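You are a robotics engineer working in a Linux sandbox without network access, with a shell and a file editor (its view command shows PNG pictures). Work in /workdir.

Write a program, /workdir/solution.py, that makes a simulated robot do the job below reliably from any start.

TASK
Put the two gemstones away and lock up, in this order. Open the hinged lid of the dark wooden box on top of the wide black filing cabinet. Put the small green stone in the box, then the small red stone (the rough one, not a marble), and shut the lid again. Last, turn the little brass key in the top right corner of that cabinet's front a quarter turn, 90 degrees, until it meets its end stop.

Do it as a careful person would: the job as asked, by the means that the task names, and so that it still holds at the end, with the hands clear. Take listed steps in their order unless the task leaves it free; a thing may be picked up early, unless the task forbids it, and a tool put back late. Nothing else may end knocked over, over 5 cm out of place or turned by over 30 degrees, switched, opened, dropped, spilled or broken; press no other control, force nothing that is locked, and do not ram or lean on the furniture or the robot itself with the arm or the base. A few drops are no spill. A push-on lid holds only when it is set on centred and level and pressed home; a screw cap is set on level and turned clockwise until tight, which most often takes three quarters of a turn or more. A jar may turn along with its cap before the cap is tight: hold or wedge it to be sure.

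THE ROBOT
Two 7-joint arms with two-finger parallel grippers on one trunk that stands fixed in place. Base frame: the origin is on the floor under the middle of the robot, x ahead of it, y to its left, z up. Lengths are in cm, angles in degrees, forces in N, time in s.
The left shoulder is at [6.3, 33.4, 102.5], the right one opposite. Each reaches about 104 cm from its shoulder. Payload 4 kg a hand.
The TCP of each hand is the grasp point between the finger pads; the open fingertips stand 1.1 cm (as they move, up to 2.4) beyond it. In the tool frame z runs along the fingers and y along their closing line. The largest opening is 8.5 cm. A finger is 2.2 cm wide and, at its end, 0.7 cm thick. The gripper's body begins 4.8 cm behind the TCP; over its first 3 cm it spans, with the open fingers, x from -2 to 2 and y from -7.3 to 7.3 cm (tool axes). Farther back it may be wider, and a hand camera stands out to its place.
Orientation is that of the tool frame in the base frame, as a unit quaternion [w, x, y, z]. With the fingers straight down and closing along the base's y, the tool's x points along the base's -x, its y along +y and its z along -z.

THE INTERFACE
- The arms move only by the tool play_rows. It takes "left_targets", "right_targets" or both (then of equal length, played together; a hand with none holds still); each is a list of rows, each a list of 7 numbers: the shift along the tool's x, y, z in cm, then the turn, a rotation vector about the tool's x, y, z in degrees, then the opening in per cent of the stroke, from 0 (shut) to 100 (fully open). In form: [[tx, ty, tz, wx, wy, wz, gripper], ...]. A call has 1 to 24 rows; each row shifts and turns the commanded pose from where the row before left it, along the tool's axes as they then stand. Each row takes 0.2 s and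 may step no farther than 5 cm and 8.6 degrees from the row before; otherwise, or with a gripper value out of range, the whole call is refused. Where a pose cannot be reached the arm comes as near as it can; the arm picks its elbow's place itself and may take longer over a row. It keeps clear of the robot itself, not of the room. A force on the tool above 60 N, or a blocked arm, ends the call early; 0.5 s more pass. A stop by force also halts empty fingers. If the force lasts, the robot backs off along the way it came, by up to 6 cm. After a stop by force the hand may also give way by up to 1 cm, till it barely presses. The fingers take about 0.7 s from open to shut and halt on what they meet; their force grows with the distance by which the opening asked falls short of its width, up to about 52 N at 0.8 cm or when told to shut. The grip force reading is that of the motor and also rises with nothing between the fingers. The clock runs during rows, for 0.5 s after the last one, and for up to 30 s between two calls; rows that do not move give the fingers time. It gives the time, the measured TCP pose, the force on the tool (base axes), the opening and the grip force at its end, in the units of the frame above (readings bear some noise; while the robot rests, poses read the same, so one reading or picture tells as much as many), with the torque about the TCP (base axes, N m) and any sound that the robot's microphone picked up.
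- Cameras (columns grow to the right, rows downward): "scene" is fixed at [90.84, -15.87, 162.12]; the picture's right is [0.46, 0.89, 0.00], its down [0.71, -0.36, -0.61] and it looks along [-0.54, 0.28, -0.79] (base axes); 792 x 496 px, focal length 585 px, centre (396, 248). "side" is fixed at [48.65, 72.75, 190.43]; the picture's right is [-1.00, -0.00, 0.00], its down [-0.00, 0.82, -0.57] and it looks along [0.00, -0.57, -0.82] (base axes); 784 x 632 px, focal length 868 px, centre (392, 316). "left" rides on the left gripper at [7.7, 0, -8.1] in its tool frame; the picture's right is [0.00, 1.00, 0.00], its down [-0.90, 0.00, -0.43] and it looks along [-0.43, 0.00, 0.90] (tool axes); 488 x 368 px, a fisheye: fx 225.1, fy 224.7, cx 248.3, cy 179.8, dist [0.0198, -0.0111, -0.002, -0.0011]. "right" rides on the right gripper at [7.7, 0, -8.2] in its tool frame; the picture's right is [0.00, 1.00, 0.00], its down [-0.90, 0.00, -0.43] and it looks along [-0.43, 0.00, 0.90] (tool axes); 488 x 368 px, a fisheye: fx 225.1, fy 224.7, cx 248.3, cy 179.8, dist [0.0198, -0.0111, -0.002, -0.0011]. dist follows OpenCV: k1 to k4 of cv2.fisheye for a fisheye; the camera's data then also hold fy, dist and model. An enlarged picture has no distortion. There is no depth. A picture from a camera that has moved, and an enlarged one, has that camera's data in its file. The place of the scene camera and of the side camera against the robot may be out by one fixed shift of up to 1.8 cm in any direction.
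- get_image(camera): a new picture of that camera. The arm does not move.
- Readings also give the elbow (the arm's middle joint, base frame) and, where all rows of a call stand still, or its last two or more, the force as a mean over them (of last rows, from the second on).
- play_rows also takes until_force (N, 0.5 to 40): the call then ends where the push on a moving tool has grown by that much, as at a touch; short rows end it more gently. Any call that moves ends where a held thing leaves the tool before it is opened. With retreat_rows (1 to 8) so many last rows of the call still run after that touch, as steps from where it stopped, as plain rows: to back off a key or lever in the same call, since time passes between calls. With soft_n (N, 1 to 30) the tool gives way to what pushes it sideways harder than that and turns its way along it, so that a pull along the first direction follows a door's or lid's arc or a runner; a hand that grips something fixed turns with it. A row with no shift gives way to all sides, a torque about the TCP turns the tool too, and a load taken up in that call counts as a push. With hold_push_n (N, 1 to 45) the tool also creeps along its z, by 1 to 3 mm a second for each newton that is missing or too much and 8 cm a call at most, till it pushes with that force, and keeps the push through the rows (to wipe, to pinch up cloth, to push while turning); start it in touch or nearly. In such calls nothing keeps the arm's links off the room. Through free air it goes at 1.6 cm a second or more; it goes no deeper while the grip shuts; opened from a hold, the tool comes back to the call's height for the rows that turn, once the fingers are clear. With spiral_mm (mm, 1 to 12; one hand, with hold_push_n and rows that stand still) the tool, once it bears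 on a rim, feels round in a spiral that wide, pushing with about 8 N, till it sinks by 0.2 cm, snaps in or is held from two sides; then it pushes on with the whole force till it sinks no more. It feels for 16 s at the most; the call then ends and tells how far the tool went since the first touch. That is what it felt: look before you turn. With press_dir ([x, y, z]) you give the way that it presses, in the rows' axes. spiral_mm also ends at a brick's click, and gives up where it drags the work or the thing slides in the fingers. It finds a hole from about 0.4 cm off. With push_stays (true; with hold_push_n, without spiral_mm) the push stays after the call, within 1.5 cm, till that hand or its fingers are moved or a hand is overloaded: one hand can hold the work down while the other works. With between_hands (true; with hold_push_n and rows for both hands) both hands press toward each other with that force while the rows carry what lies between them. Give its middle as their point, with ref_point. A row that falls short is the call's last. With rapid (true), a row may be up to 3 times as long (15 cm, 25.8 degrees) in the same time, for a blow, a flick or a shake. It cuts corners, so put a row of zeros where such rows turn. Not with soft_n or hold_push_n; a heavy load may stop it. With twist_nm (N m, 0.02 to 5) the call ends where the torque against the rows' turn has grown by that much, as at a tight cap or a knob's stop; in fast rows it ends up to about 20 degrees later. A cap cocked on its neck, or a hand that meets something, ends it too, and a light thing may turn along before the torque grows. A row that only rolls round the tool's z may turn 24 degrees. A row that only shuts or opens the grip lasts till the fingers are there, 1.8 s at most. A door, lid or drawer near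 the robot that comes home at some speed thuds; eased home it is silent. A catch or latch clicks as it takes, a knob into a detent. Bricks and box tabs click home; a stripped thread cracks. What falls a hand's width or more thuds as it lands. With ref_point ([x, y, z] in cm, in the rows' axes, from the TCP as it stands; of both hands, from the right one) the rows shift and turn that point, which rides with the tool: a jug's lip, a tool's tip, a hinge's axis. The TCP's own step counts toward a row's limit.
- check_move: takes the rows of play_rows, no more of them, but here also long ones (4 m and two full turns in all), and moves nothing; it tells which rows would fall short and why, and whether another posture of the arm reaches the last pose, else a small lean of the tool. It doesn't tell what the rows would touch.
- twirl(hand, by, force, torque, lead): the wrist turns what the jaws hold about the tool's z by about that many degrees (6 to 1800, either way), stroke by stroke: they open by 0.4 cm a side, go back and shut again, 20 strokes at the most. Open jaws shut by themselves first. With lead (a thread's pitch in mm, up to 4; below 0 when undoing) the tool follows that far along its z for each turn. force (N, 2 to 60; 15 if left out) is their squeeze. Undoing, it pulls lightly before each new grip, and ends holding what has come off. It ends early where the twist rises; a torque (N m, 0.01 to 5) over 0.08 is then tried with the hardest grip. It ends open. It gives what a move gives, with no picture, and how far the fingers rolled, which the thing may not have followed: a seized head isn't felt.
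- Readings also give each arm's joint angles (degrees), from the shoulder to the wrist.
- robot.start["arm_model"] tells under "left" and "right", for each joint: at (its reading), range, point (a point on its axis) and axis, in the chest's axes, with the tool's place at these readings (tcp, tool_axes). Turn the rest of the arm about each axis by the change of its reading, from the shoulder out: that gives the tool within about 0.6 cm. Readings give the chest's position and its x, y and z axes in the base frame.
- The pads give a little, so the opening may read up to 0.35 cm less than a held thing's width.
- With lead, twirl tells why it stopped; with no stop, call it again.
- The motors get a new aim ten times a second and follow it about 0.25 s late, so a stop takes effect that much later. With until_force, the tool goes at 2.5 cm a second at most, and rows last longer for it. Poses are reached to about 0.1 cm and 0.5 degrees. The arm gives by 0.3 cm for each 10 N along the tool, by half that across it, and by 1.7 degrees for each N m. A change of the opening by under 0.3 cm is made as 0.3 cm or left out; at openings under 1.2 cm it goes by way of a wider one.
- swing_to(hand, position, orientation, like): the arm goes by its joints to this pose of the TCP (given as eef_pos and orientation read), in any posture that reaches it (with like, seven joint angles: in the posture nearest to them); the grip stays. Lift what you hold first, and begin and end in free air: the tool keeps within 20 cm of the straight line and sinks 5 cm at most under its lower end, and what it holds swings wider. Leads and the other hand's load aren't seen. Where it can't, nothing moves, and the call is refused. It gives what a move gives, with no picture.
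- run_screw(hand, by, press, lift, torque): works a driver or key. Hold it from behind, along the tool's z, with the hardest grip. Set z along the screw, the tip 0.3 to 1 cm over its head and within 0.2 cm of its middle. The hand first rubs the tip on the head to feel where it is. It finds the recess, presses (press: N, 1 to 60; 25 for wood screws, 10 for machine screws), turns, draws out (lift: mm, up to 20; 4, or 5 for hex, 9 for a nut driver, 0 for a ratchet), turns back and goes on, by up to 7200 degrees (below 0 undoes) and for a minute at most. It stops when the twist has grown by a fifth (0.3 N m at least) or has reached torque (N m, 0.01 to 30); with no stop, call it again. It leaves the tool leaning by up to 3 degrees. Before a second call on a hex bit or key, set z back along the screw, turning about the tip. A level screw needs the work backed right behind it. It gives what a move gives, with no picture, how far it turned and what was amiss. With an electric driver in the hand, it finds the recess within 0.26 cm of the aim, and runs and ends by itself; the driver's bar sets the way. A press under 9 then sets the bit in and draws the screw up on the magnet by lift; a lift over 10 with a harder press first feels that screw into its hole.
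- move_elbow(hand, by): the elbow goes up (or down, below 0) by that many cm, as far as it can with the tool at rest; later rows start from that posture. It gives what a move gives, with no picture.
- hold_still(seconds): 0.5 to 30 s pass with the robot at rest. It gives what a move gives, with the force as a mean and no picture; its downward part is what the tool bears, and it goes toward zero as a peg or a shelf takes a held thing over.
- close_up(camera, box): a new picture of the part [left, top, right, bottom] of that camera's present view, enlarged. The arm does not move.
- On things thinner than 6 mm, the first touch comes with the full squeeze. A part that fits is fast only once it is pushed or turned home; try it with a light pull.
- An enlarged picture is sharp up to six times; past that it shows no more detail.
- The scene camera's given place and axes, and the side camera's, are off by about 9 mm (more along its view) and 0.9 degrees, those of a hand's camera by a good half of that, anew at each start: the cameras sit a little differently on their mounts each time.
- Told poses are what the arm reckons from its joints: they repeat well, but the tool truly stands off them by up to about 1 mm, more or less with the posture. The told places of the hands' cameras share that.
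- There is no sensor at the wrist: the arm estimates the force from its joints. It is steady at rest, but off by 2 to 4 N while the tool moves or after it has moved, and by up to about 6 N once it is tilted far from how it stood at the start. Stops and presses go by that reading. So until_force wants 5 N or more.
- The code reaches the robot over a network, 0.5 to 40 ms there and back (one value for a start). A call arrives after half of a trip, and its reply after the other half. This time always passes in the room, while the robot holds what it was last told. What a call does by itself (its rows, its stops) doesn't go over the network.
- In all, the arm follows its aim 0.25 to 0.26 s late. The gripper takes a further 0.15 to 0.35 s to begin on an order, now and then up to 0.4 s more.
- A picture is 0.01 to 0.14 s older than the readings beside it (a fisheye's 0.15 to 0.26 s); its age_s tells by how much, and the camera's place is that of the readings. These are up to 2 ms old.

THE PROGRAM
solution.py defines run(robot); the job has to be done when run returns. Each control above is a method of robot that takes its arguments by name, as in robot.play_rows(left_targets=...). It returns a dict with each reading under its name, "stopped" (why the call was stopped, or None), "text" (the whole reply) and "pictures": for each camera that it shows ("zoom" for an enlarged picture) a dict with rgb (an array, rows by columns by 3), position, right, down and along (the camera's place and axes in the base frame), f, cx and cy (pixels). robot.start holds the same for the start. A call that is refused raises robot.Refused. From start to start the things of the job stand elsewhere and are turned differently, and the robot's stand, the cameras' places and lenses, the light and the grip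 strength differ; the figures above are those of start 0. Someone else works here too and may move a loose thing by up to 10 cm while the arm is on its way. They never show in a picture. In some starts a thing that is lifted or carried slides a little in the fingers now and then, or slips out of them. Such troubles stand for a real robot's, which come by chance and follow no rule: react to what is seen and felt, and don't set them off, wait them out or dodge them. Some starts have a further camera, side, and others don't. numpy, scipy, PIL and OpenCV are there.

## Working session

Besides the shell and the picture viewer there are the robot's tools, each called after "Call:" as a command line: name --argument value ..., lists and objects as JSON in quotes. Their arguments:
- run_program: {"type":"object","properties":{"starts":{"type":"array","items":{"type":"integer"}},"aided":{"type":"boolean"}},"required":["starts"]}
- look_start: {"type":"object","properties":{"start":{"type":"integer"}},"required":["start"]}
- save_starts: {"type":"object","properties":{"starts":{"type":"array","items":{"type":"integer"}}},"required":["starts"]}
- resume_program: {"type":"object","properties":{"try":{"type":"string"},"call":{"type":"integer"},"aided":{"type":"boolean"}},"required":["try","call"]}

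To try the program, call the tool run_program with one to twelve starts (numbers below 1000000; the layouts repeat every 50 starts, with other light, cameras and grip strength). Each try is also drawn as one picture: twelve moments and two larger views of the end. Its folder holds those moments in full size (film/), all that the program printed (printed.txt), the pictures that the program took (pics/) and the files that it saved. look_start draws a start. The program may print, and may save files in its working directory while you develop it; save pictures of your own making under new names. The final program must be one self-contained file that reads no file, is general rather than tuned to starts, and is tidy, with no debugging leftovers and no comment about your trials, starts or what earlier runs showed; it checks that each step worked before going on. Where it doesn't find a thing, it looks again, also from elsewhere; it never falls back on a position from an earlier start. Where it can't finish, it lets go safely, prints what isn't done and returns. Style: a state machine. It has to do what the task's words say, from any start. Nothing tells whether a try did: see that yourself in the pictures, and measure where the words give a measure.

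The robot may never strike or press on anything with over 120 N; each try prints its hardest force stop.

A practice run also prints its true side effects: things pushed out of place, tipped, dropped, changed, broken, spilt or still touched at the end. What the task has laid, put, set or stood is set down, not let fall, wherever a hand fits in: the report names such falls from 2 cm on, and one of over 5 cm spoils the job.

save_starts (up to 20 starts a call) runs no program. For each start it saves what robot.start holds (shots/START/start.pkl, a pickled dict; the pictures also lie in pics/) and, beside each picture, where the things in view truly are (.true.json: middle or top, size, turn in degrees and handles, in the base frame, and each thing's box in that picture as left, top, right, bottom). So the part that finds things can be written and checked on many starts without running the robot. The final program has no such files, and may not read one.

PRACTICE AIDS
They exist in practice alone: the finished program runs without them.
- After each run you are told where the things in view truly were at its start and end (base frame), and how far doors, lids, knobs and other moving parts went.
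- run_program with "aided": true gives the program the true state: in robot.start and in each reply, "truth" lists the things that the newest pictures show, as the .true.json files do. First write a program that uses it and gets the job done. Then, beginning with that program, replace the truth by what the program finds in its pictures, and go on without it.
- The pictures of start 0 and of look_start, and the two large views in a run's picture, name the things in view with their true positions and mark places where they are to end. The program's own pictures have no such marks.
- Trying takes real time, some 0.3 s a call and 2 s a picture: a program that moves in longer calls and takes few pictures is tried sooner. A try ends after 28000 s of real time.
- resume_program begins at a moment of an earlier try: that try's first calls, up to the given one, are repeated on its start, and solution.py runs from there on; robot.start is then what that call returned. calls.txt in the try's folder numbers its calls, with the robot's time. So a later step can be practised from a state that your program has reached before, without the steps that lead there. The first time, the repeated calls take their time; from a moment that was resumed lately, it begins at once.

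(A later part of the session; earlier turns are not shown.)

```bash
cd /workdir; cat src/10_geometry.py src/20_planning.py
```

```text
"""Puts the two gemstones into the keepsake box, shuts its lid and turns the cabinet's key.

Lengths are in cm and angles in degrees; poses are 4 x 4 matrices in the base frame.
The file has five parts: geometry, planning, vision, the arms, and the job's state machine.
"""
import functools
import itertools
from collections import Counter
from dataclasses import dataclass, field, replace

import cv2
import numpy as np
from scipy.optimize import least_squares
from scipy.spatial import cKDTree
from scipy.spatial.transform import Rotation

X, Y, Z = np.eye(3)

# Sizes of the things. Where they stand is always found in the pictures.
BOX_HALF, BOX_HEIGHT, BOX_WALL, BOX_FLOOR = 7.0, 10.0, 0.6, 0.75
HINGE = np.array([-7.0, 0.0, 10.1])                  # in the box's frame, whose x points to the tab
LID_MIDDLE, LID_HALF = np.array([7.0, 0.0, 0.7]), np.array([7.0, 7.0, 0.7])      # in the lid's frame
TAB_MIDDLE, TAB_HALF = np.array([14.5, 0.0, 0.41]), np.array([0.5, 1.5, 0.21])
LID_OPENINGS = ((97, 0), (90, 1.5), (82, 3), (74, 4.5), (66, 6))     # angles to open it to, with their handicaps
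LID_STAYS = (20.0, 106.0)                            # the angles at which an open lid can stand
CABINET_DEPTH, CABINET_WIDTH, CABINET_HEIGHT, TRAY_DEPTH = 61.5, 47.5, 72.0, 11.0
BOW_OUT, BOW_HALF, KEY_TURN = 2.45, np.array([1.11, 0.1, 1.08]), 90.0
GOBLET_PROFILE = ((0.0, 2.0, 4.9), (2.0, 8.5, 3.0), (8.5, 11.0, 4.6), (11.0, 13.5, 6.1), (13.5, 17.2, 6.8))
DISH_RADIUS, DISH_HEIGHT = 3.7, 2.3
STONE_HEIGHT = 1.85

# The robot.
STROKE, PAD_HALF_WIDTH, PAD_THICKNESS, PAD_LENGTH = 8.52, 1.1, 0.65, 3.75
WRIST_BACK, WRIST_REACH = 31.0, 73.1


class Trouble(Exception):
    """A step did not work out; the state machine decides what to do about it."""


# ---------------------------------------------------------------- geometry

def unit(v):
    return v / np.linalg.norm(v, axis=-1, keepdims=True)


def shift(offset):
    offset = np.asarray(offset, float)
    pose = np.tile(np.eye(4), offset.shape[:-1] + (1, 1))
    pose[..., :3, 3] = offset
    return pose


def spin(axis, degrees):
    vectors = np.radians(degrees)[..., None] * axis
    pose = shift(np.zeros(vectors.shape))
    pose[..., :3, :3] = Rotation.from_rotvec(vectors.reshape(-1, 3)).as_matrix().reshape(vectors.shape + (3,))
    return pose


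def along(axis, lengths):
    return shift(np.asarray(lengths, float)[..., None] * axis)


def place_of(pose):
    return pose[..., :3, 3]


def apply(pose, points):
    """Carries points from the pose's own frame into the outer one."""
    points = np.asarray(points)
    if points.ndim == 1:
        return pose[..., :3, :3] @ points + place_of(pose)
    return points @ np.swapaxes(pose[..., :3, :3], -1, -2) + place_of(pose)[..., None, :]


def bearing(way):
    return np.degrees(np.arctan2(way[1], way[0]))


def heading_of(frame):
    return bearing(frame[:, 0])


def turn_between(a, b):
    """The rotation vector from pose a to pose b, in a's axes."""
    return Rotation.from_matrix(a[:3, :3].T @ b[:3, :3]).as_rotvec(degrees=True)


def grid(*axes):
    return [values.ravel() for values in np.meshgrid(*axes, indexing="ij")]


def refine(rate, mean, spread, rounds, count, seed=0):
    """Seeks the least cost by sampling ever closer round the best samples; returns all of them, best first."""
    rng, mean = np.random.default_rng(seed), np.array(mean, float)
    samples, costs, scatter = mean[None], rate(mean[None]), np.diag(np.square(spread))
    for _ in range(rounds):
        new = rng.multivariate_normal(mean, scatter, count)
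        samples, costs = np.concatenate([samples, new]), np.concatenate([costs, rate(new)])
        order = np.argsort(costs)
        samples, costs = samples[order], costs[order]
        elite = samples[:max(count // 8, 6)]
        mean, scatter = elite.mean(0), 0.25 * scatter + 1.1 * np.cov(elite.T)
    return samples, costs


def hand_down(heading, tilt):
    """Fingers down with the camera towards heading, then tipped towards it by tilt."""
    return spin(Z, heading) @ spin(Y, -np.asarray(tilt, float)) @ spin(X, 180.0)


def outside(excess):
    """Signed distance from how far a point exceeds a solid along each of its axes."""
    return np.sqrt(sum(np.maximum(e, 0) ** 2 for e in excess)) + np.minimum(np.maximum.reduce(excess), 0)


@dataclass
class Block:
    frame: np.ndarray
    half: np.ndarray
    rounding: tuple = (0.0, 0.0, 0.0)       # of the edges along each axis

    def local(self, points):
        return (points - place_of(self.frame)) @ self.frame[:3, :3]

    def corners(self):
        return apply(self.frame, np.stack(grid(*[(1, -1)] * 3), -1) * self.half)

    def distance(self, points):
        return outside(list(np.moveaxis(np.abs(self.local(points)) - self.half, -1, 0)))

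    def hides(self, points, eye):
        """Whether the block lies between the eye and each point."""
        start = self.local(eye)
        span = self.local(points) - start + 1e-9
        low, high = (-self.half - start) / span, (self.half - start) / span
        enter, leave = np.minimum(low, high).max(-1), np.maximum(low, high).min(-1)
        return (enter < leave) & (enter < 1) & (leave > 0)

    def edges(self, eye, outline_only=False):
        """The edges that face the eye, by their ends in the block's own frame."""
        eye, found = self.local(eye), []
        for axis, first, second in itertools.product(range(3), (1, -1), (1, -1)):
            way, corner = np.eye(3)[axis], np.roll([0, first, second], axis)
            facing = (corner * eye > self.half).sum()
            if facing == 1 or (facing == 2 and not outline_only):
                core = corner * (self.half - self.rounding[axis])
                outward = np.cross(way, core - eye) if facing == 1 else corner
                middle = core + self.rounding[axis] * unit(outward) * np.sign(outward @ corner)
                length = self.half[axis] - np.delete(self.rounding, axis).max()
                found.append([middle + length * way, middle - length * way])
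        return np.array(found).reshape(-1, 2, 3)

    def grown(self, margin):
        return Block(self.frame, self.half + margin)


class Walls(Block):
    """The four walls of an open box."""

    def distance(self, points):
        x, y, z = np.moveaxis(np.abs(self.local(points)) - self.half, -1, 0)
        ring = outside([x + 1.4, y + 1.4]) - 1.4
        return outside([np.abs(ring + BOX_WALL / 2) - BOX_WALL / 2, z])


@dataclass
class Column:
    foot: np.ndarray
    height: float
    radius: float

    def distance(self, points):
        x, y, z = np.moveaxis(points - self.foot, -1, 0)
        return outside([np.hypot(x, y) - self.radius, np.abs(z - self.height / 2) - self.height / 2])

    def hides(self, points, eye):
        low, high = (-0.9 * self.radius, -0.9 * self.radius, 0), (0.9 * self.radius, 0.9 * self.radius, self.height)
        return block_between(shift(self.foot), low, high).hides(points, eye)


class Cloud:
    """Balls of one size round a set of points."""

    def __init__(self, points, radius):
        self.tree, self.radius = cKDTree(points), radius

    def distance(self, points):
        return np.minimum(self.tree.query(points, distance_upper_bound=self.radius + 12)[0], 99) - self.radius


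def block_between(frame, low, high):
    low, high = np.array(low, float), np.array(high, float)
    return Block(frame @ shift((low + high) / 2), (high - low) / 2)


def clearance(centres, radii, solids):
    """The least distance between balls (on the last axis but one) and solids."""
    least = np.full(centres.shape[:-2], 99.0)
    for solid in solids:
        least = np.minimum(least, (solid.distance(centres) - radii).min(-1))
    return least


@dataclass
class Box:
    frame: np.ndarray       # on the cabinet's top under the box's middle, x towards the tab
    angle: float = 0.0      # of the lid

    def lid_frame(self, angle=None):
        return self.frame @ shift(HINGE) @ spin(Y, -np.asarray(self.angle if angle is None else angle, float))

    def lid(self):
        return Block(self.lid_frame() @ shift(LID_MIDDLE), LID_HALF, (0.14, 0.14, 0.14))

    def tab(self):
        return Block(self.lid_frame() @ shift(TAB_MIDDLE), TAB_HALF, (0.12, 0.12, 0.12))

    def body(self, kind=Block):
        half = np.array([BOX_HALF, BOX_HALF, BOX_HEIGHT / 2])
        return kind(self.frame @ along(Z, BOX_HEIGHT / 2), half, (0.3, 0.3, 1.2))

    def blocks(self):
        return self.body(), self.lid(), self.tab()

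    def walls(self):
        inner = BOX_HALF - BOX_WALL
        return [block_between(self.frame @ spin(Z, turn), (inner, -BOX_HALF, 0), (BOX_HALF, BOX_HALF, BOX_HEIGHT))
                for turn in (0.0, 90.0, 180.0, 270.0)]

    def skin(self):
        """Points on the sides of the shut box."""
        x, y, z = grid(*[np.linspace(-BOX_HALF, BOX_HALF, 8)] * 2, np.linspace(1, BOX_HEIGHT + 1.5, 3))
        return apply(self.frame, np.stack([x, y, z], -1)[np.maximum(abs(x), abs(y)) == BOX_HALF])

    def holds(self, point):
        return np.abs(self.body().local(point)[:2]).max() < BOX_HALF - BOX_WALL


@dataclass
class Stone:
    name: str
    length: float
    width: float
    firm: float             # the widest opening at which it sits firmly in the fingers
    tint: tuple             # the redness at which its colour begins, and at which it is certain
    on_rock: bool = False   # whether its colour sits on a base of pale rock
    middle: np.ndarray = None
    spot: np.ndarray = None     # the middle of its coloured part
    heading: float = 0.0    # of its long side
    handled: bool = False   # whether it has been picked up, and so may lie any side up
    fell: bool = False      # whether it has slipped out of the fingers since it was last set down
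    stowed: bool = False

    def frame(self):
        return shift(self.middle) @ spin(Z, self.heading)

    def solid(self):
        return Column(self.middle - Z * STONE_HEIGHT / 2, STONE_HEIGHT, self.length / 2)

    def breadth(self, heading):
        off = np.radians(heading - self.heading)
        return np.hypot(self.length * np.cos(off), self.width * np.sin(off))


@dataclass
class Key:
    frame: np.ndarray       # in the middle of the bow, x into the lock and z up
    angle: float            # of the bow, clockwise from upright

    def bow(self):
        return Block(self.frame @ spin(X, self.angle), BOW_HALF, (0.05, 0.05, 0.05))


@dataclass
class Scene:
    """What has been found so far."""
    cabinet: np.ndarray = None      # the top's front right corner, x to the back and y to the left
    box: Box = None
    lid_unsure: bool = False        # whether the lid may stand at any angle
    stones: list = field(default_factory=list)
    clutter: dict = field(default_factory=dict)

    def top(self):
        return self.cabinet[2, 3]

    def overhang(self, points, margin):
        """By how much points lie outside the cabinet's top, less a margin along its open edges."""
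        return np.maximum(margin - ((points - place_of(self.cabinet)) @ self.cabinet[:3, :2]).min(-1), 0)

    def peril(self, points):
        """How bad it would be to lose a stone at these points: the higher, the farther it may roll, over an
        edge or in among the goblet and the dish."""
        height = np.maximum(points[..., 2] - self.top(), 0)
        below, roll = points - (height - 1)[..., None] * Z, 5 + 0.6 * height
        room = clearance(below[..., None, :], 0.0, itertools.chain(*self.clutter.values()))
        return height / 5 + 25 * (self.overhang(points, roll) / (roll + 3)) ** 2 + 10 * np.maximum(1 - room / roll, 0) ** 2

    def furniture(self):
        """The cabinet, and the space round it that the arms stay out of: the tray behind it, the marble
        run that overhangs it on the left, the shelves on the right, and its top till that has been seen."""
        if self.cabinet is None:
            return []
        zones = [((0, 0, -100), (CABINET_DEPTH, 120, 0)), ((CABINET_DEPTH - TRAY_DEPTH, -100, -100), (120, 120, 100)),
                 ((2, CABINET_WIDTH + 1.5, 0), (120, 120, 100)), ((28, -120, -100), (120, -45, 100))]
        zones += [] if self.box else [((-3, -3, 0), (120, 120, 27))]
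        return [block_between(self.cabinet, *zone) for zone in zones] + [Column(apply(self.cabinet, [27.5, 54.5, 27]), 40, 15)]

    def things(self, but=()):
        """What stands on the top besides the box."""
        stones = [stone.solid() for stone in self.stones if stone.middle is not None and stone.name not in but]
        return [*itertools.chain(*self.clutter.values()), *stones]

    def solids(self, but=(), lid=True, furniture=True):
        found = self.things(but) + (self.furniture() if furniture else [])
        if self.box:
            found += [self.box.body(Walls)]
        if self.box and lid:
            boxes = [Box(self.box.frame, angle) for angle in range(0, 101, 20)] if self.lid_unsure else [self.box]
            found += [part for box in boxes for part in (box.lid(), box.tab())]
        return found

    def screens(self):
        """What may stand in a camera's way."""
        return self.clutter.get("goblet", []) + (self.box.walls() + [self.box.lid()] if self.box else [])


def link_angle(gap):
    return np.arcsin((gap / 2 - 0.57) / 5.75)


def fingertip(gap):
    """How far the fingertips stand beyond the TCP at this opening."""
    return 5.75 * np.cos(link_angle(gap)) - 3.3


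@functools.lru_cache(maxsize=None)
def hand_balls(gap, fingers=True):
    """The hand as balls in the tool's frame: (centres, radii)."""
    y, tip, swing = gap / 2, fingertip(gap), 0.7 - link_angle(gap)
    knuckle = (3.06 + 3.15 * np.cos(swing) + 0.37 * np.sin(swing), 3.15 * np.sin(swing) - 0.37 * np.cos(swing) - 8.35)
    outer, inner, root = np.array([(y + 2.8, tip - 5.15), (y + 0.85, tip - 4.55), (1.32, -7.9)])
    fork = 0.62 * inner + 0.38 * root
    mirrored = [(0.15, inner, outer, 0.6), (0.75, outer, knuckle, 0.62), (0.0, knuckle, (3.06, -8.35), 0.8),
                (0.75, inner, fork, 0.62), (1.25, fork, root, 0.65),
                (0.0, (1.2, -6.2), (3.0, -8.7), 1.25), (1.9, (1.9, -11.4), (1.9, -11.4), 1.2)]
    if fingers:
        mirrored += [(0.8, (y + 0.33, tip - 0.33), (y + 0.33, tip - PAD_LENGTH), 0.36),
                     (0.0, (y + 0.7, tip - 1.3), (y + 0.7, tip - PAD_LENGTH), 0.7)]
    rods = [((i * x, j * a[0], a[1]), (i * x, j * b[0], b[1]), r)
            for x, a, b, r in mirrored for i in ((1, -1) if x else (1,)) for j in (1, -1)]
    rods += [((-4.85, side, -8.9), (-4.85, side, -11.4), 0.8) for side in (0.8, -0.8)]
    rods += [((8.0, 0, -9.9), (8.0, 0, -9.9), 1.9), ((4.0, 0, -12.1), (6.5, 0, -10.8), 0.8),
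             ((6.2, -3, -15.2), (6.2, 3, -15.2), 1.9), ((0, 0, -13.8), (0, 0, -18), 4.0),
             ((0, 0, -22), (0, 0, -26), 4.6)]
    centres, radii = [], []
    for a, b, r in rods:
        count = 1 + int(np.ceil(np.linalg.norm(np.subtract(a, b)) / max(1.3 * r, 0.9)))
        centres.extend(np.linspace(a, b, count))
< truncated lines 361-681 >
...   + (2.2 - spare) + 6 * shortage(room, 2.0) ** 2 + 0.1 * upward)
    costs[(room < 0.25) | (above < 0.8)] = np.inf
    plan = pick_path(arm, paths, costs, scene.solids())
    return plan and replace(plan, gap=gaps[plan.detail], detail=(heading[plan.detail], tilt[plan.detail]))


def side_step(arm, scene, stone, lift, space):
    """Poses that lift the stone just taken and move it away from the top's edges; with space, also into easy
    reach and that far from other things. None if there are none."""
    x, y = grid(*[np.arange(-10, 10.1, 2)] * 2)
    asides = np.stack([x, y, 0 * x], -1)[:, None] * np.array([0, 0.25, 0.5, 0.75, 1, 1])[:, None]
    paths = shift(asides + np.outer([0.25, 0.35, 0.45, 0.55, 0.65, 1], lift * Z)) @ arm.pose
    others = scene.solids(but=[stone.name], furniture=False) + scene.furniture()[1:]
    postures, miss = arm.chain.track(paths, np.tile(arm.joints, (len(paths), 1)))
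    room = np.minimum(hand_clearance(paths, arm.balls(), others), clearance(*arm.chain.link_balls(postures), others)).min(1)
    middles = apply(paths, place_of(arm.held))[..., None, :]
    free, above = clearance(middles, 0.0, others), clearance(middles[:, -1] + np.outer([0, 8, 16], Z), 0.0, others)
    fits = (room > 0.2) & (free.min(1) > free[:, 0].clip(0, 2.5) - 0.1) & (miss < 0.1) & (arm.chain.margin(postures).min(1) > 5)
    costs = (scene.overhang(place_of(paths[:, -1]), 7) + np.hypot(x, y) / 8 + 5 * shortage(room, 1.5)
             + 0.6 * np.maximum(space - above, 0) + 0.3 * bool(space) * arm.chain.stretch(paths[:, -1]))
    return list(paths[np.where(fits, costs, np.inf).argmin()]) if fits.any() else None


def stone_sag(poses, stone, held):
    """How far a held stone reaches below its middle; held is its frame in the tool's."""
    upward = (poses @ held)[..., 2, :3]
    return np.linalg.norm(upward * [stone.length / 2, stone.width / 2, STONE_HEIGHT / 2], axis=-1)


def plan_stow(arm, scene, stone, held, gap):
    """A way into the box that brings the held stone as near to its floor as the hand fits."""
    box = scene.box
    floor = box.frame[2, 3] + BOX_FLOOR
    balls = hand_balls(gap + 0.8)
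    inside = [s for s in scene.stones if s.name != stone.name and s.middle is not None and box.holds(s.middle)]
    outer = [solid for solid in scene.solids(but=[s.name for s in scene.stones]) if not isinstance(solid, Walls)]
    outer = [solid for solid in outer if solid.distance(apply(box.frame, 14 * Z)) < 30]
    away = bearing(place_of(box.frame) - arm.chain.shoulder)

    def rate(values):
        x, y, lift, heading, tilt, lean, upward = values.T
        poses = hand_down(heading, tilt) @ spin(X, lean)
        middle = apply(box.frame, np.stack([x, y, 0 * x], -1).clip(-5, 5))
        middle[:, 2] = floor + stone_sag(poses, stone, held) + np.abs(lift)
        poses = shift(middle - apply(poses, place_of(held))) @ poses
        way = unit(upward.clip(0, 1)[:, None] * Z - (1 - upward.clip(0, 1))[:, None] * poses[:, :3, 2])
        paths = np.concatenate([stand_off(along(Z, 0.8) @ poses, [13.5, 9, 6, 3, 0], way), poses[:, None]], 1)
        carried = apply(paths, place_of(held))[..., None, :]
        walls = np.minimum(hand_clearance(paths, balls, [box.body(Walls)]),
                           clearance(carried, stone.length / 2 - 0.2, [box.body(Walls), box.lid()])).min(1)
        room = hand_clearance(paths[:, ::2], balls, outer).min(1)
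        room = np.minimum(room, hand_clearance(poses, balls, [box.lid()]))
        tips = apply(poses, balls[0])[..., 2].min(1) - 0.36 - floor
        stretch = arm.chain.stretch(paths).max(1)
        apart = np.min([np.linalg.norm((middle - s.middle)[:, :2], axis=1) for s in inside] or [np.hypot(x, y) * 1.3], 0)
        beside = hand_clearance(poses, balls, [s.solid() for s in inside])
        costs = (2.5 * np.abs(lift) + 5 * shortage(walls, 0.8) ** 2 + 5 * shortage(room, 1.2) ** 2
                 + 6 * shortage(tips, 0.3) * 0.3 + (4 if inside else 1.5) * shortage(apart, 4.0) + 0.5 * shortage(beside, 0.3).clip(0, 3)
                 + (tilt / 45) ** 2 + (lean / 30) ** 2 + np.maximum(stretch + 0.8, 0) + 5 * np.maximum(stretch, 0))
        return paths, costs, (walls > 0.25) & (room > 0.3) & (stretch < 0) & (np.abs(lift) < 4)

    found = []
    for heading in heading_of(box.frame) + np.arange(45, 360, 90):
        off = np.radians(heading - away)
        mean = np.array([0, 0, 0.3, heading, 15 * np.cos(off), 15 * np.sin(off), 0.3])
        for effort in (1, 3):
            values, costs = refine(lambda values: rate(values)[1], mean, [2.5, 2.5, effort, 18, 18, 15, 0.4],
                                   rounds=6 + 3 * effort, count=110 * effort, seed=int(heading) % 360)
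            paths, costs, fits = rate(values[:60:4])
            found += [(paths[i], costs[i], abs(values[4 * i, 2])) for i in np.flatnonzero(fits)]
            if min((cost for _, cost, _ in found), default=99) < 5:
                break
    if not found:
        return None
    paths, costs, lifts = map(np.array, zip(*found))
    plan = pick_path(arm, paths, costs, scene.solids())
    return plan and replace(plan, gap=gap, detail=lifts[plan.detail])


def box_effort(arm, scene):
    """How awkward it is for an arm to open the box where it stands, and to lay a stone in it."""
    lid, stone = plan_lid(arm, scene, LID_OPENINGS[:2]), replace(scene.stones[-1], middle=Z * STONE_HEIGHT / 2)
    held = np.linalg.inv(stone_grasps(stone, 0.0, stone.heading, 0.0)) @ stone.frame()
    stow = plan_stow(arm, replace(scene, box=Box(scene.box.frame, LID_OPENINGS[0][0])), stone, held, stone.width)
    return sum(min(plan.cost, 15) if plan else 15 for plan in (lid, stow))


def handier_place(arm, scene):
    """A free place nearer to the robot for a box that is hard to reach, or None if it is best left alone."""
    best, least = None, box_effort(arm, scene) - 2
    for distance in (4, 6, 8, 10) if least > 5 else ():
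        box = Box(along(scene.cabinet[:3, 0], -distance) @ scene.box.frame)
        room = clearance(box.skin(), 0.0, scene.things())
        if room < 1.5 or scene.overhang(place_of(box.frame), 4) > scene.overhang(place_of(scene.box.frame), 4) + 0.3:
            break
        effort = box_effort(arm, replace(scene, box=box)) + distance / 8 + 3 * shortage(room, 5)
        if effort < least:
            best, least = box.frame, effort
    return best


def plan_slide(arm, scene, goal):
    """A way to slide the shut box to a place, with the spread fingertips pressed on the trailing half of its lid."""
    box, gap = scene.box, 6.0
    centres, radii = hand_balls(gap)
    touch = apply(box.lid().frame, LID_HALF * Z) - 3 * unit(place_of(goal) - place_of(box.frame))
    heading, tilt = grid(bearing(touch - arm.chain.shoulder) + np.arange(-60, 61, 15), np.arange(0, 61, 10))
    poses = hand_down(heading, tilt)
    lowest = (apply(poses, centres)[..., 2] - radii).min(1)
    poses = shift(touch - apply(poses, fingertip(gap) * Z) * [1, 1, 0] - lowest[:, None] * Z) @ poses
    paths = np.concatenate([stand_off(poses, [7, 0.3], Z), stand_off(goal @ np.linalg.inv(box.frame) @ poses, [0.3, 7], Z)], 1)
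    room = hand_clearance(paths, (centres, radii), scene.solids(lid=False)).min(1)
    costs = np.where(room > 0.8, ((tilt - 25) / 30) ** 2 + 4 * shortage(room, 2.5), np.inf)
    plan = pick_path(arm, paths, costs, scene.solids())
    return plan and replace(plan, gap=gap)


def plan_lay(arm, scene, stone, held, arms):
    """A way to lay the held stone on a free spot of the top, if it can be within reach of all the arms."""
    x, y, heading = grid(np.arange(7, 30, 3.0), np.arange(7, 42, 3.0), np.arange(0, 360, 30.0))
    frames = scene.cabinet @ shift(np.stack([x, y, 0 * x + STONE_HEIGHT / 2], -1)) @ spin(Z, heading)
    paths = stand_off(frames @ np.linalg.inv(held), [8, 4, 0], Z)
    others = scene.solids(but=[stone.name], furniture=False) + scene.furniture()[1:]
    room = hand_clearance(paths[:, ::2], hand_balls(6.0), others).min(1)
    free = clearance(place_of(frames)[:, None] + np.outer([0, 8, 16], Z), 0.0, others)
    far = np.max([np.linalg.norm(place_of(frames) - each.chain.shoulder, axis=1) for each in arms], 0)
    costs = np.where(room > 1, 6 * shortage(free, 10) + 3 * shortage(room, 4) + far / 8, np.inf)
    return pick_path(arm, paths, costs, scene.solids())


def key_poses(key, slope, roll, angles):
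    """Tool poses that hold the key's bow while it turns; key is the bow's middle, x into the lock."""
    sine, cosine = np.sin(np.radians(slope)), np.cos(np.radians(slope))
    bite = 0.9
    back = bite * cosine + PAD_HALF_WIDTH * sine - 0.9
    return (key @ spin(X, angles) @ along(X, -max(back, 0)) @ hand_down(0.0, 90 - slope) @ spin(Z, roll)
            @ along(Z, bite - fingertip(0.3)))


def plan_key(arm, scene, key):
    """A hold on the key's bow; where room is short, the hand leads the bow and the closing fingers turn it."""
    slopes, rolls, leads = grid(np.arange(20, 91, 5), (0.0, 180.0), (0, 15, 30))
    turns = [key_poses(key.frame, slope, roll, np.linspace(min(key.angle + lead, 60), 100, 8))
             for slope, roll, lead in zip(slopes, rolls, leads)]
    paths = np.array([np.concatenate([stand_off(t[0], [6, 3]), t, stand_off(t[-1], [3, 6])]) for t in turns])
    room = hand_clearance(paths, hand_balls(2.5, fingers=False), scene.solids() + arm.chain.trunk).min(1)
    costs = np.where(room > 0.4, (slopes / 70) ** 2 + 6 * shortage(room, 2.0) ** 2 + rolls / 180 + leads / 8, np.inf)
    plan = pick_path(arm, paths, costs, scene.solids())
    return plan and replace(plan, gap=2.5, detail=(slopes[plan.detail], rolls[plan.detail], leads[plan.detail]))


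def plan_look(arm, scene, points, distance, towards=Z, apart=()):
    """A pose from which the hand's camera sees most of the points from about this far and this side.

    It keeps away from the places in apart, from which pictures have been taken already.
    """
    rng, count, middle = np.random.default_rng(3), 2500, points.mean(0)
    ways = unit(unit(towards) + 0.33 * rng.standard_normal((count, 3)))
    eyes = middle + ways * distance * rng.uniform(0.8, 1.3, (count, 1))
    poses = hand_down(bearing(middle - arm.chain.shoulder) + rng.uniform(-60, 60, count), rng.uniform(0, 75, count))
    poses = shift(eyes - apply(poses, apply(np.linalg.inv(arm.sight.tool), arm.sight.eye))) @ poses
    keep = arm.chain.stretch(poses) < -0.5
    if not keep.any():
        return None
    poses, eyes, ways = poses[keep], eyes[keep], ways[keep]
    mask = arm.sight.mask(arm.gap, True) if arm.load else arm.sight.open
    seen = arm.sight.at(mask, apply(arm.sight.tool @ np.linalg.inv(poses), points)) > 0.99
    for screen in scene.screens():
        seen &= ~screen.hides(points, eyes[:, None])
    costs = 12 * (1 - seen.mean(1)) + 6 * (1 - ways @ unit(towards)) + np.linalg.norm(eyes - middle, axis=1) / distance * 2
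    for eye in apart:
        costs += 6 * shortage(np.linalg.norm(eyes - eye, axis=1), 22)
    if arm.load:
        costs += scene.overhang(place_of(poses), 9)
    best = np.argsort(costs)[:300]
    room = hand_clearance(poses[best], hand_balls(STROKE), scene.solids() + arm.chain.trunk)
    costs = np.where(room > 3, costs[best] + 3 * shortage(room, 8), np.inf)
    return pick_path(arm, poses[best, None], costs, scene.solids(), tries=90)


def low_vias(chain, begin, end, top, rate):
    """Postures between two others, sought by where they put the tool: low over the top, to either side or straight."""
    ends = place_of(chain.forward(np.array([begin, end]))[0])
    aside, parts = unit(np.cross(ends[1] - ends[0], Z) + 1e-6 * X), np.array([0.3, 0.6, 0.85])

    def vias(values):
        values = values.reshape(-1, 4)
        joints = begin + values[:, 3:].clip(0, 1) * (end - begin)
        poses = chain.forward(joints)[0]
        poses[:, :3, 3] = values[:, :3]
        return chain.inverse(poses, joints, 4)[0].reshape(-1, len(parts), 7)

    found = []
    for heights in ((6, 10, 16), (18, 28, 28)):
        places = (ends[0] + np.outer(parts, ends[1] - ends[0])) * [1, 1, 0] + np.outer(np.add(heights, top), Z)
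        guesses = np.array([np.column_stack([places + np.outer([0.8, 1, 0.6], bow * aside), parts]).ravel()
                            for bow in range(-18, 19, 6)])
        found.append(refine(lambda values: rate(vias(values)), guesses[rate(vias(guesses)).argmin()],
                            [4, 4, 3, 0.15] * len(parts), rounds=9, count=80)[0][0])
    return vias(np.array(found))


def plan_transit(arm, scene, end):
    """Postures to swing through to a posture, clear of everything; a load is kept where a fall would do least harm."""
    chain, begin, rng = arm.chain, arm.joints, np.random.default_rng(2)
    balls, solids, parts = fewer_balls(*arm.balls()), scene.solids() + arm.chain.trunk, np.linspace(0, 1, 11)[1:, None]

    def rooms(joints):
        hand = hand_clearance(chain.forward(joints)[0], balls, solids)
        return np.minimum(hand, clearance(*chain.link_balls(joints), solids))

    def rate(vias):
        routes = np.array([[begin, *some, end] for some in vias])
        joints = (routes[:, :-1, None] + parts * np.diff(routes, axis=1)[:, :, None]).reshape(len(routes), -1, 7)
        joints = np.concatenate([routes[:, :1], joints], 1)
        tool = place_of(chain.forward(joints)[0])
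        from_ends = [np.abs(joints - posture).max(-1) for posture in (begin, end)]
        wanted = np.minimum.reduce([np.full(joints.shape[:2], 2.2)] + [r + d / 8 for r, d in zip(at_ends, from_ends)])
        lack = np.maximum(wanted - rooms(joints), 0).max(1)
        steps = np.linalg.norm(np.diff(tool, axis=1), axis=-1) / 10 + np.abs(np.diff(joints, axis=1)).max(-1) / 60
        return lack, (steps * (1 + (scene.peril(tool[:, 1:]) if arm.load else 0))).sum(1) + (60 if arm.load else 8) * lack

    at_ends = rooms(np.array([begin, end])) - 0.1
    mean, spread = np.linspace(begin, end, 4)[1:3], np.full((2, 7), 14.0)
    (lack,), (cost,) = rate([mean])
    routes = [(cost - 0.5, lack, [])]
    if arm.load:
        vias = low_vias(chain, begin, end, scene.top(), lambda vias: rate(vias)[1])
        routes += zip(*rate(vias)[::-1], vias)
    for count in range(13):
        _, lack, best = min(routes, key=lambda route: (route[1] > 1.2, route[0]))
        if count == 12 or lack < (0.3 if arm.load or count > 3 else 1e-9):
            break
        vias = mean + spread * rng.standard_normal((48, 2, 7))
        if count == 0:
            homeward = np.array([1, 1, 1, 1, 0.5, 0.5, 0]) * (arm.ready - mean)
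            vias = 0.4 * vias + 0.6 * mean + rng.uniform(0, 1, (48, 1, 1)) * homeward
        vias = np.clip(vias, chain.limits[:, 0] + 10, chain.limits[:, 1] - 10)
        lacks, costs = rate(vias)
        elite = vias[np.argsort(costs)[:6]]
        mean, spread = elite.mean(0), 0.5 * spread + 0.5 * elite.std(0)
        routes += zip(costs, lacks, vias)
    if lack > 1.2:
        raise Trouble("no clear way for the arm")
    return [*best, end]
```

```bash
cd /workdir; sed -n 360,463p src/10_geometry.py; sed -n 1,222p src/20_planning.py
```

```text
        centres.extend(np.linspace(a, b, count))
        radii.extend([r] * count)
    return np.array(centres), np.array(radii)


def fewer_balls(centres, radii, cell=3.2):
    """Larger balls that each enclose those within one cell of a lattice."""
    groups = np.unique(np.round(centres / cell), axis=0, return_inverse=True)[1].ravel()
    members = [groups == group for group in np.unique(groups)]
    middles = np.array([(centres[some].min(0) + centres[some].max(0)) / 2 for some in members])
    reaches = np.linalg.norm(centres - middles[groups], axis=1) + radii
    return middles, np.array([reaches[some].max() for some in members])


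def hand_clearance(poses, balls, solids):
    return clearance(apply(poses, balls[0]), balls[1], solids)


def pads(gap):
    """The two finger pads as blocks in the tool's frame."""
    half = np.array([PAD_HALF_WIDTH, PAD_THICKNESS / 2, PAD_LENGTH / 2])
    return [Block(shift([0, side * (gap / 2 + half[1]), fingertip(gap) - half[2]]), half) for side in (1, -1)]


class Chain:
    """The kinematics of one arm, for many postures at once."""

    def __init__(self, start, side):
        model = start["arm_model"][side]
        chest = shift(start["chest position"])
        chest[:3, :3] = np.transpose(start["chest axes"])
        self.zero, self.limits = np.array(model["at"]), np.array(model["range"])
        self.points = apply(chest, np.array(model["point"]))
        self.axes = unit(np.array(model["axis"]) @ chest[:3, :3].T)
        self.crosses = np.array([np.cross(axis, np.eye(3)).T for axis in self.axes])
        self.tool = read_pose(start, side)
        self.shoulder = self.points[1]
        self.trunk = [block_between(chest, (-9, -48, -36), (16, 48, -28)), Column(apply(chest, [-6, 0, -30.]), 100, 6)]

    def forward(self, joints):
        """The tool's poses, and each joint's place and axis."""
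        angles = np.radians(joints - self.zero)[..., None, None]
        steps = np.eye(3) + np.sin(angles) * self.crosses + (1 - np.cos(angles)) * (self.crosses @ self.crosses)
        pose = shift(np.zeros(joints.shape[:-1] + (3,)))
        places, axes = [], []
        for j, point in enumerate(self.points):
            places.append(apply(pose, point))
            axes.append(pose[..., :3, :3] @ self.axes[j])
            pose[..., :3, :3] = pose[..., :3, :3] @ steps[..., j, :, :]
            pose[..., :3, 3] = places[-1] - pose[..., :3, :3] @ point
        return pose @ self.tool, np.stack(places, -2), np.stack(axes, -2)

    def inverse(self, poses, joints, rounds, pull=0.0):
        """Postures near the given ones that reach the poses, and what they miss by.

        With pull, the arm's spare freedom is used to centre its joints and raise its elbow.
        """
        for count in range(rounds + 1):
            tool, places, axes = self.forward(joints)
            twist = Rotation.from_matrix(poses[:, :3, :3] @ np.swapaxes(tool[:, :3, :3], 1, 2)).as_rotvec()
            error = np.concatenate([place_of(poses) - place_of(tool), 25 * twist], 1)
            if count == rounds:
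                return joints, np.linalg.norm(error, axis=1)
            rates = np.concatenate([np.cross(axes, place_of(tool)[:, None] - places), 25 * axes], 2)
            wish = np.zeros_like(joints)
            if pull and count < rounds - 5:
                centred = (joints - self.limits.mean(1)) / (np.ptp(self.limits, axis=1) / 2)
                wish = -pull * centred ** 5
                wish[:, :3] += pull / 100 * np.cross(axes[:, :3], places[:, 3:4] - places[:, :3])[..., 2]
            error = error - np.einsum("nj,njk->nk", wish, rates)
            amounts = np.linalg.solve(np.swapaxes(rates, 1, 2) @ rates + 0.3 * np.eye(6), error[..., None])
            step = np.degrees(wish + (rates @ amounts)[..., 0])
            step *= np.minimum(1, 25 / (np.abs(step).max(1, keepdims=True) + 1e-9))
            joints = np.clip(joints + step, self.limits[:, 0] + 2, self.limits[:, 1] - 2)

    def track(self, paths, joints):
        """The postures along each path, from postures at the paths' beginnings, and the worst miss."""
        postures, worst = [], np.zeros(len(paths))
        for k in range(paths.shape[1]):
            joints, miss = self.inverse(paths[:, k], joints, 5)
            postures.append(joints)
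            worst = np.maximum(worst, miss)
        return np.stack(postures, 1), worst

    def margin(self, joints):
        return np.minimum(joints - self.limits[:, 0], self.limits[:, 1] - joints).min(-1)

    def stretch(self, poses):
        """How far the wrist would be beyond its reach."""
        return np.linalg.norm(apply(poses, -WRIST_BACK * Z) - self.shoulder, axis=-1) - WRIST_REACH

    def link_balls(self, joints):
        """The wrist, the forearm and the outer half of the upper arm as balls."""
        places = self.forward(joints)[1]
        forearm = np.linspace(places[..., 5, :], places[..., 3, :], 8, axis=-2)
        upper = np.linspace(places[..., 3, :], places[..., 2, :], 5, axis=-2)[..., 1:, :]
        return np.concatenate([forearm, upper], -2), np.array([6.0] + [4.8] * 5 + [5.5, 7.0, 5.5, 5, 5, 5])


def read_pose(reply, side):
    pose = shift(reply[side + "_eef_pos"])
    pose[:3, :3] = Rotation.from_quat(np.roll(reply[side + "_orientation"], -1)).as_matrix()
    return pose


# ---------------------------------------------------------------- planning

@dataclass
class Plan:
    poses: np.ndarray       # the path, from the stand-off on
    joints: np.ndarray      # the posture at its beginning
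    cost: float
    gap: float = 0.0        # the opening on the way in
    detail: object = None


def shortage(value, wanted):
    """0 where a value is as large as wanted, and 1 where there is nothing of it."""
    return np.maximum(1 - value / wanted, 0)


def cheapest(plans):
    return min((plan for plan in plans if plan), key=lambda plan: plan.cost, default=None)


def pick_path(arm, paths, costs, solids, tries=240):
    """Of many tool paths, the cheapest that the arm can follow in one posture; its index is the detail."""
    chain = arm.chain
    costs = np.where(chain.stretch(paths).max(1) < 0, costs + arm.whim(len(costs)), np.inf)
    order = [i for i in np.argsort(costs)[:tries] if np.isfinite(costs[i])]
    best = None
    for begin in range(0, len(order), 30):
        if best and best.cost < costs[order[begin]] + 0.5:
            break
        seeds = arm.seeds()
        index = np.repeat(order[begin:begin + 30], len(seeds))
        joints, miss = chain.inverse(paths[index, 0], np.tile(seeds, (len(index) // len(seeds), 1)), 24, pull=0.5)
        index, joints = index[miss < 0.1], joints[miss < 0.1]
        if not len(index):
            continue
        postures, miss = chain.track(paths[index], joints)
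        margin = chain.margin(postures).min(1)
        jump = np.abs(np.diff(postures, axis=1)).max((1, 2), initial=0)
        bend = np.abs(postures[..., 5]).min(1)
        room = clearance(*chain.link_balls(postures), solids + chain.trunk).min(1)
        total = (costs[index] + 3 * shortage(margin, 25) ** 2 + 2 * shortage(bend, 25) + 4 * shortage(room, 4) ** 2
                 + (postures[:, 0, 5] < 0) + np.abs(joints - arm.joints).sum(1) / 350)
        total[(miss > 0.1) | (margin < 8) | (jump > 40) | (room < 0.7)] = np.inf
        i = total.argmin()
        if np.isfinite(total[i]) and (not best or total[i] < best.cost):
            best = Plan(paths[index[i]], joints[i], total[i], detail=index[i])
    return best


def stand_off(pose, distances, way=None):
    """Poses that lead up to a pose: along the tool, or along a given way."""
    way = -pose[..., :3, 2] if way is None else way
    return shift(np.asarray(distances, float)[:, None] * way[..., None, :]) @ pose[..., None, :, :]


@dataclass
class Pinch:
    """A hold on the tab by its two ends, on which the hand pivots while the lid swings.

    The pitch is the hand's angle about the hinge, from the lid's normal towards the tab; the lean
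    tips the hand along the hinge; bite is how far the pads reach past the pivot, across and along them.
    """
    roll: float
    lean: float
    pitches: tuple
    pivot: tuple
    bite: tuple
    outward = 0.0

    def gap(self):
        return 2 * TAB_HALF[1] * np.cos(np.radians(self.lean)) + 0.6 * abs(np.sin(np.radians(self.lean)))

    def openings(self):
        """On the way to the tab, and while it is held."""
        return self.gap() + 1.2, self.gap() - 0.2

    def in_lid(self, part):
        """The tool's pose in the lid's frame at this part of the swing."""
        pitch = self.pitches[0] + part * (self.pitches[1] - self.pitches[0])
        depth = fingertip(self.gap()) - self.bite[1] - TAB_HALF[1] * abs(np.sin(np.radians(self.lean)))
        across = (PAD_HALF_WIDTH - self.bite[0]) * np.cos(np.radians(self.roll))
        return (shift(self.pivot) @ spin(Y, pitch) @ spin(X, self.lean) @ hand_down(self.roll, 0)
                @ shift([across, 0, -depth]))


@dataclass
class Fork:
    """The tab lies loosely between the pads, one above it and one below; yaw is about the lid's normal."""
    roll: float
    yaw: float
    outward = 1.0

    def gap(self):
        return 1.3

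    def openings(self):
        return 1.7, self.gap()

    def in_lid(self, part):
        side = np.sign(self.yaw)
        corner = [2 * LID_HALF[0] + 0.22, 0.9 * side * np.cos(np.radians(2 * self.yaw)), TAB_MIDDLE[2]]
        return (shift(corner + 0 * part[:, None]) @ spin(Z, self.yaw) @ along(Y, -side * PAD_HALF_WIDTH)
                @ spin(Y, -90.0) @ spin(Z, self.roll) @ along(Z, -fingertip(self.gap())))


def swing_path(hold, box, target, count):
    """By two stand-offs to the tab, round the hinge to the target angle, and off the tab again."""
    parts = np.linspace(0, 1, count)
    lids = box.lid_frame(box.angle + parts * (target - box.angle))
    swing = lids @ hold.in_lid(parts)
    ways = unit(hold.outward * lids[:, :3, 0] - swing[:, :3, 2])
    near, away = stand_off(swing[0], [3.5], ways[0]), stand_off(swing[-1], [4.5], ways[-1])
    return np.concatenate([stand_off(near[0], [7], unit(ways[0] + Z)), near, swing, away])


def eased_swing(hold, box, target):
    """The swing in fine steps, which get very short where the lid comes home. While the lid stands up,
    a pinch bears down on the hinge a little, so that the loose box is not lifted."""
    angles = np.linspace(box.angle, target or 6.0, 25)[1:]
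    if not target:
        angles = np.append(angles, np.linspace(5.0, 0.0, 16))
    sink = (1 - hold.outward) * 0.1 * np.clip((angles - 30) / 40, 0, 1)
    return box.lid_frame(angles) @ along(X, -sink) @ hold.in_lid((angles - box.angle) / (target - box.angle))


@functools.lru_cache(maxsize=None)
def firmest_pinches(lean):
    """For each pair of pitches, the pinch with the deepest bite that keeps the pads off the lid between them."""
    pitches = np.array([-42, -38, -34, -29, -22, -12, 0, 12, 24, 40, 56, 72, 88, 102, 114, 124, 133, 141, 148.0])
    pivots = ((14.76, 0.0, 0.41), (14.87, 0.0, 0.51), (14.87, 0.0, 0.31))
    holds = list(itertools.product(pivots, itertools.product(*[(0.14, 0.22, 0.3, 0.4, 0.55, 0.8)] * 2)))
    x, y, z = grid(np.linspace(-1, 1, 15), (-1, 1), np.linspace(-1, 1, 25))
    rim = np.stack([x, y, z], -1)[(abs(x) == 1) | (z == 1)]
    lid, free, firmness = Block(shift(LID_MIDDLE), LID_HALF), [], []
    for pivot, bite in holds:
        pinch = Pinch(0.0, lean, (0, 1), pivot, bite)
        points = np.concatenate([apply(pad.frame, rim * pad.half) for pad in pads(pinch.gap())])
        poses, links = pinch.in_lid(pitches), hand_balls(round(pinch.openings()[0], 1), fingers=False)
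        free.append(np.minimum(lid.distance(apply(poses, points)).min(1), hand_clearance(poses, links, [lid])) > 0.1)
        firmness.append(min(bite) + 0.1 * max(bite) + TAB_MIDDLE[0] + TAB_HALF[0] - pivot[0])
    blocked = np.cumsum(np.pad(~np.array(free), ((0, 0), (1, 0))), 1)
    found = []
    for i, j in itertools.product(range(len(pitches)), repeat=2):
        scores = np.where(blocked[:, max(i, j) + 1] == blocked[:, min(i, j)], firmness, 0)
        if scores.max() > 0:
            found.append((scores.max(), Pinch(0.0, lean, (pitches[i], pitches[j]), *holds[scores.argmax()])))
    return found


def tab_holds(swing):
    """All holds that suit a swing of the lid by this angle, each with its cost."""
    for roll, yaw in itertools.product((90.0, -90.0), (15, 30, 45, 58, 68, 76, 82, 86)):
        for side in (1, -1):
            yield 1.0 + np.sin(np.radians(2 * yaw)) ** 2 + (yaw > 80), Fork(roll, side * yaw)
    for lean, roll in itertools.product((0, 10, -10, 19, -19, 26, -26), (0.0, 180.0)):
        for firmness, pinch in firmest_pinches(abs(lean)):
            pivoting = (pinch.pitches[1] - pinch.pitches[0]) / swing
            if -0.15 <= pivoting <= 1.4:
                cost = 12 * shortage(firmness, 0.8) ** 2 + (lean / 17) ** 2 + abs(pivoting)
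                yield cost, replace(pinch, roll=roll, lean=lean)


def plan_lid(arm, scene, targets):
    """A hold that takes the lid to one of the target angles, each of which comes with a handicap."""
    box, solids, best = scene.box, scene.solids(lid=False), None
    for target, handicap in targets:
        if best and best.cost < handicap + 2:
            break
        costs, holds = zip(*tab_holds(target - box.angle))
        paths = np.array([swing_path(hold, box, target, 9) for hold in holds])
        costs = handicap + np.array(costs) + 8 * np.maximum(paths[:, :, 2, 2].max(1), 0)
        costs[arm.chain.stretch(paths).max(1) > 0] = np.inf
        to_lid = np.linalg.inv(box.lid_frame(np.linspace(box.angle, target, 9)))
        for rank, i in enumerate(np.argsort(costs)):
            if rank > 400 or np.isinf(costs[i]):
                costs[i] = np.inf
                continue
            balls = hand_balls(round(holds[i].openings()[0], 1), fingers=False)
            room = hand_clearance(paths[i], balls, solids).min()
            off_lid = hand_clearance(to_lid @ paths[i, 2:-1], balls, [Block(shift(LID_MIDDLE), LID_HALF)]).min()
            off_box = hand_clearance(paths[i], hand_balls(round(holds[i].gap(), 1)), [box.body(Walls)]).min()
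            costs[i] += 5 * shortage(room, 2.0) ** 2 + 2 * shortage(off_lid, 0.6) ** 2
            if room < 0.05 or off_lid < 0.05 or off_box < 0.05:
                costs[i] = np.inf
        plan = pick_path(arm, paths, costs, solids)
        if plan:
            hold = holds[plan.detail]
            best = cheapest([best, replace(plan, gap=hold.openings()[0], detail=(hold, target))])
    return best


def stone_grasps(stone, top, heading, tilt):
    """Tool poses that hold a lying stone, with the fingertips just off the cabinet's top."""
    tip = fingertip(stone.breadth(heading + 90))
    sine, cosine = np.sin(np.radians(tilt)), np.cos(np.radians(tilt))
    slide = np.clip(0.8 * np.tan(np.radians(tilt)), -0.6, 0.6)
    depth = (stone.middle[2] - top - 0.3 - PAD_HALF_WIDTH * abs(sine) + slide * sine) / cosine
    return shift(stone.middle) @ hand_down(heading, tilt) @ shift(np.stack([slide, 0 * tip, depth - tip], -1))


def plan_pick(arm, scene, stone):
    """A way to a lying stone, by which the fingers take it across its narrow side if they can."""
    heading, tilt, spare, upward = grid(stone.heading + np.arange(0, 360, 10), np.arange(-50, 51, 10), (2.2, 1.2), (0, 1))
    grasps = stone_grasps(stone, scene.top(), heading, tilt)
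    way = unit(np.where(upward[:, None] > 0, Z, -grasps[:, :3, 2]))
    paths = stand_off(grasps, [9, 6, 3, 1.5, 0], way)
    breadth = stone.breadth(heading + 90)
    gaps = np.round((breadth + spare) * 2) / 2
    others = scene.solids(but=[stone.name], furniture=False) + scene.furniture()[1:]
    room, above = np.full(len(paths), -1.0), np.zeros(len(paths))
    for gap in np.unique(gaps):
        some = (gaps == gap) & (arm.chain.stretch(paths).max(1) < 0)
        room[some] = hand_clearance(paths[some], hand_balls(gap), others).min(1)
        above[some] = hand_clearance(grasps[some], hand_balls(gap, fingers=False), scene.furniture()[:1])
    askew = np.radians(heading - stone.heading)
    costs = (3 * np.sin(2 * askew) ** 2 + 2 * (breadth - stone.width) + 9 * np.maximum(breadth - stone.firm, 0) + (tilt / 30) ** 2
             + (2.2 - spare) + 6 * shortage(room, 2.0) ** 2 + 0.1 * upward)
    costs[(room < 0.25) | (above < 0.8)] = np.inf
    plan = pick_path(arm, paths, costs, scene.solids())
    return plan and replace(plan, gap=gaps[plan.detail], detail=(heading[plan.detail], tilt[plan.detail]))
```

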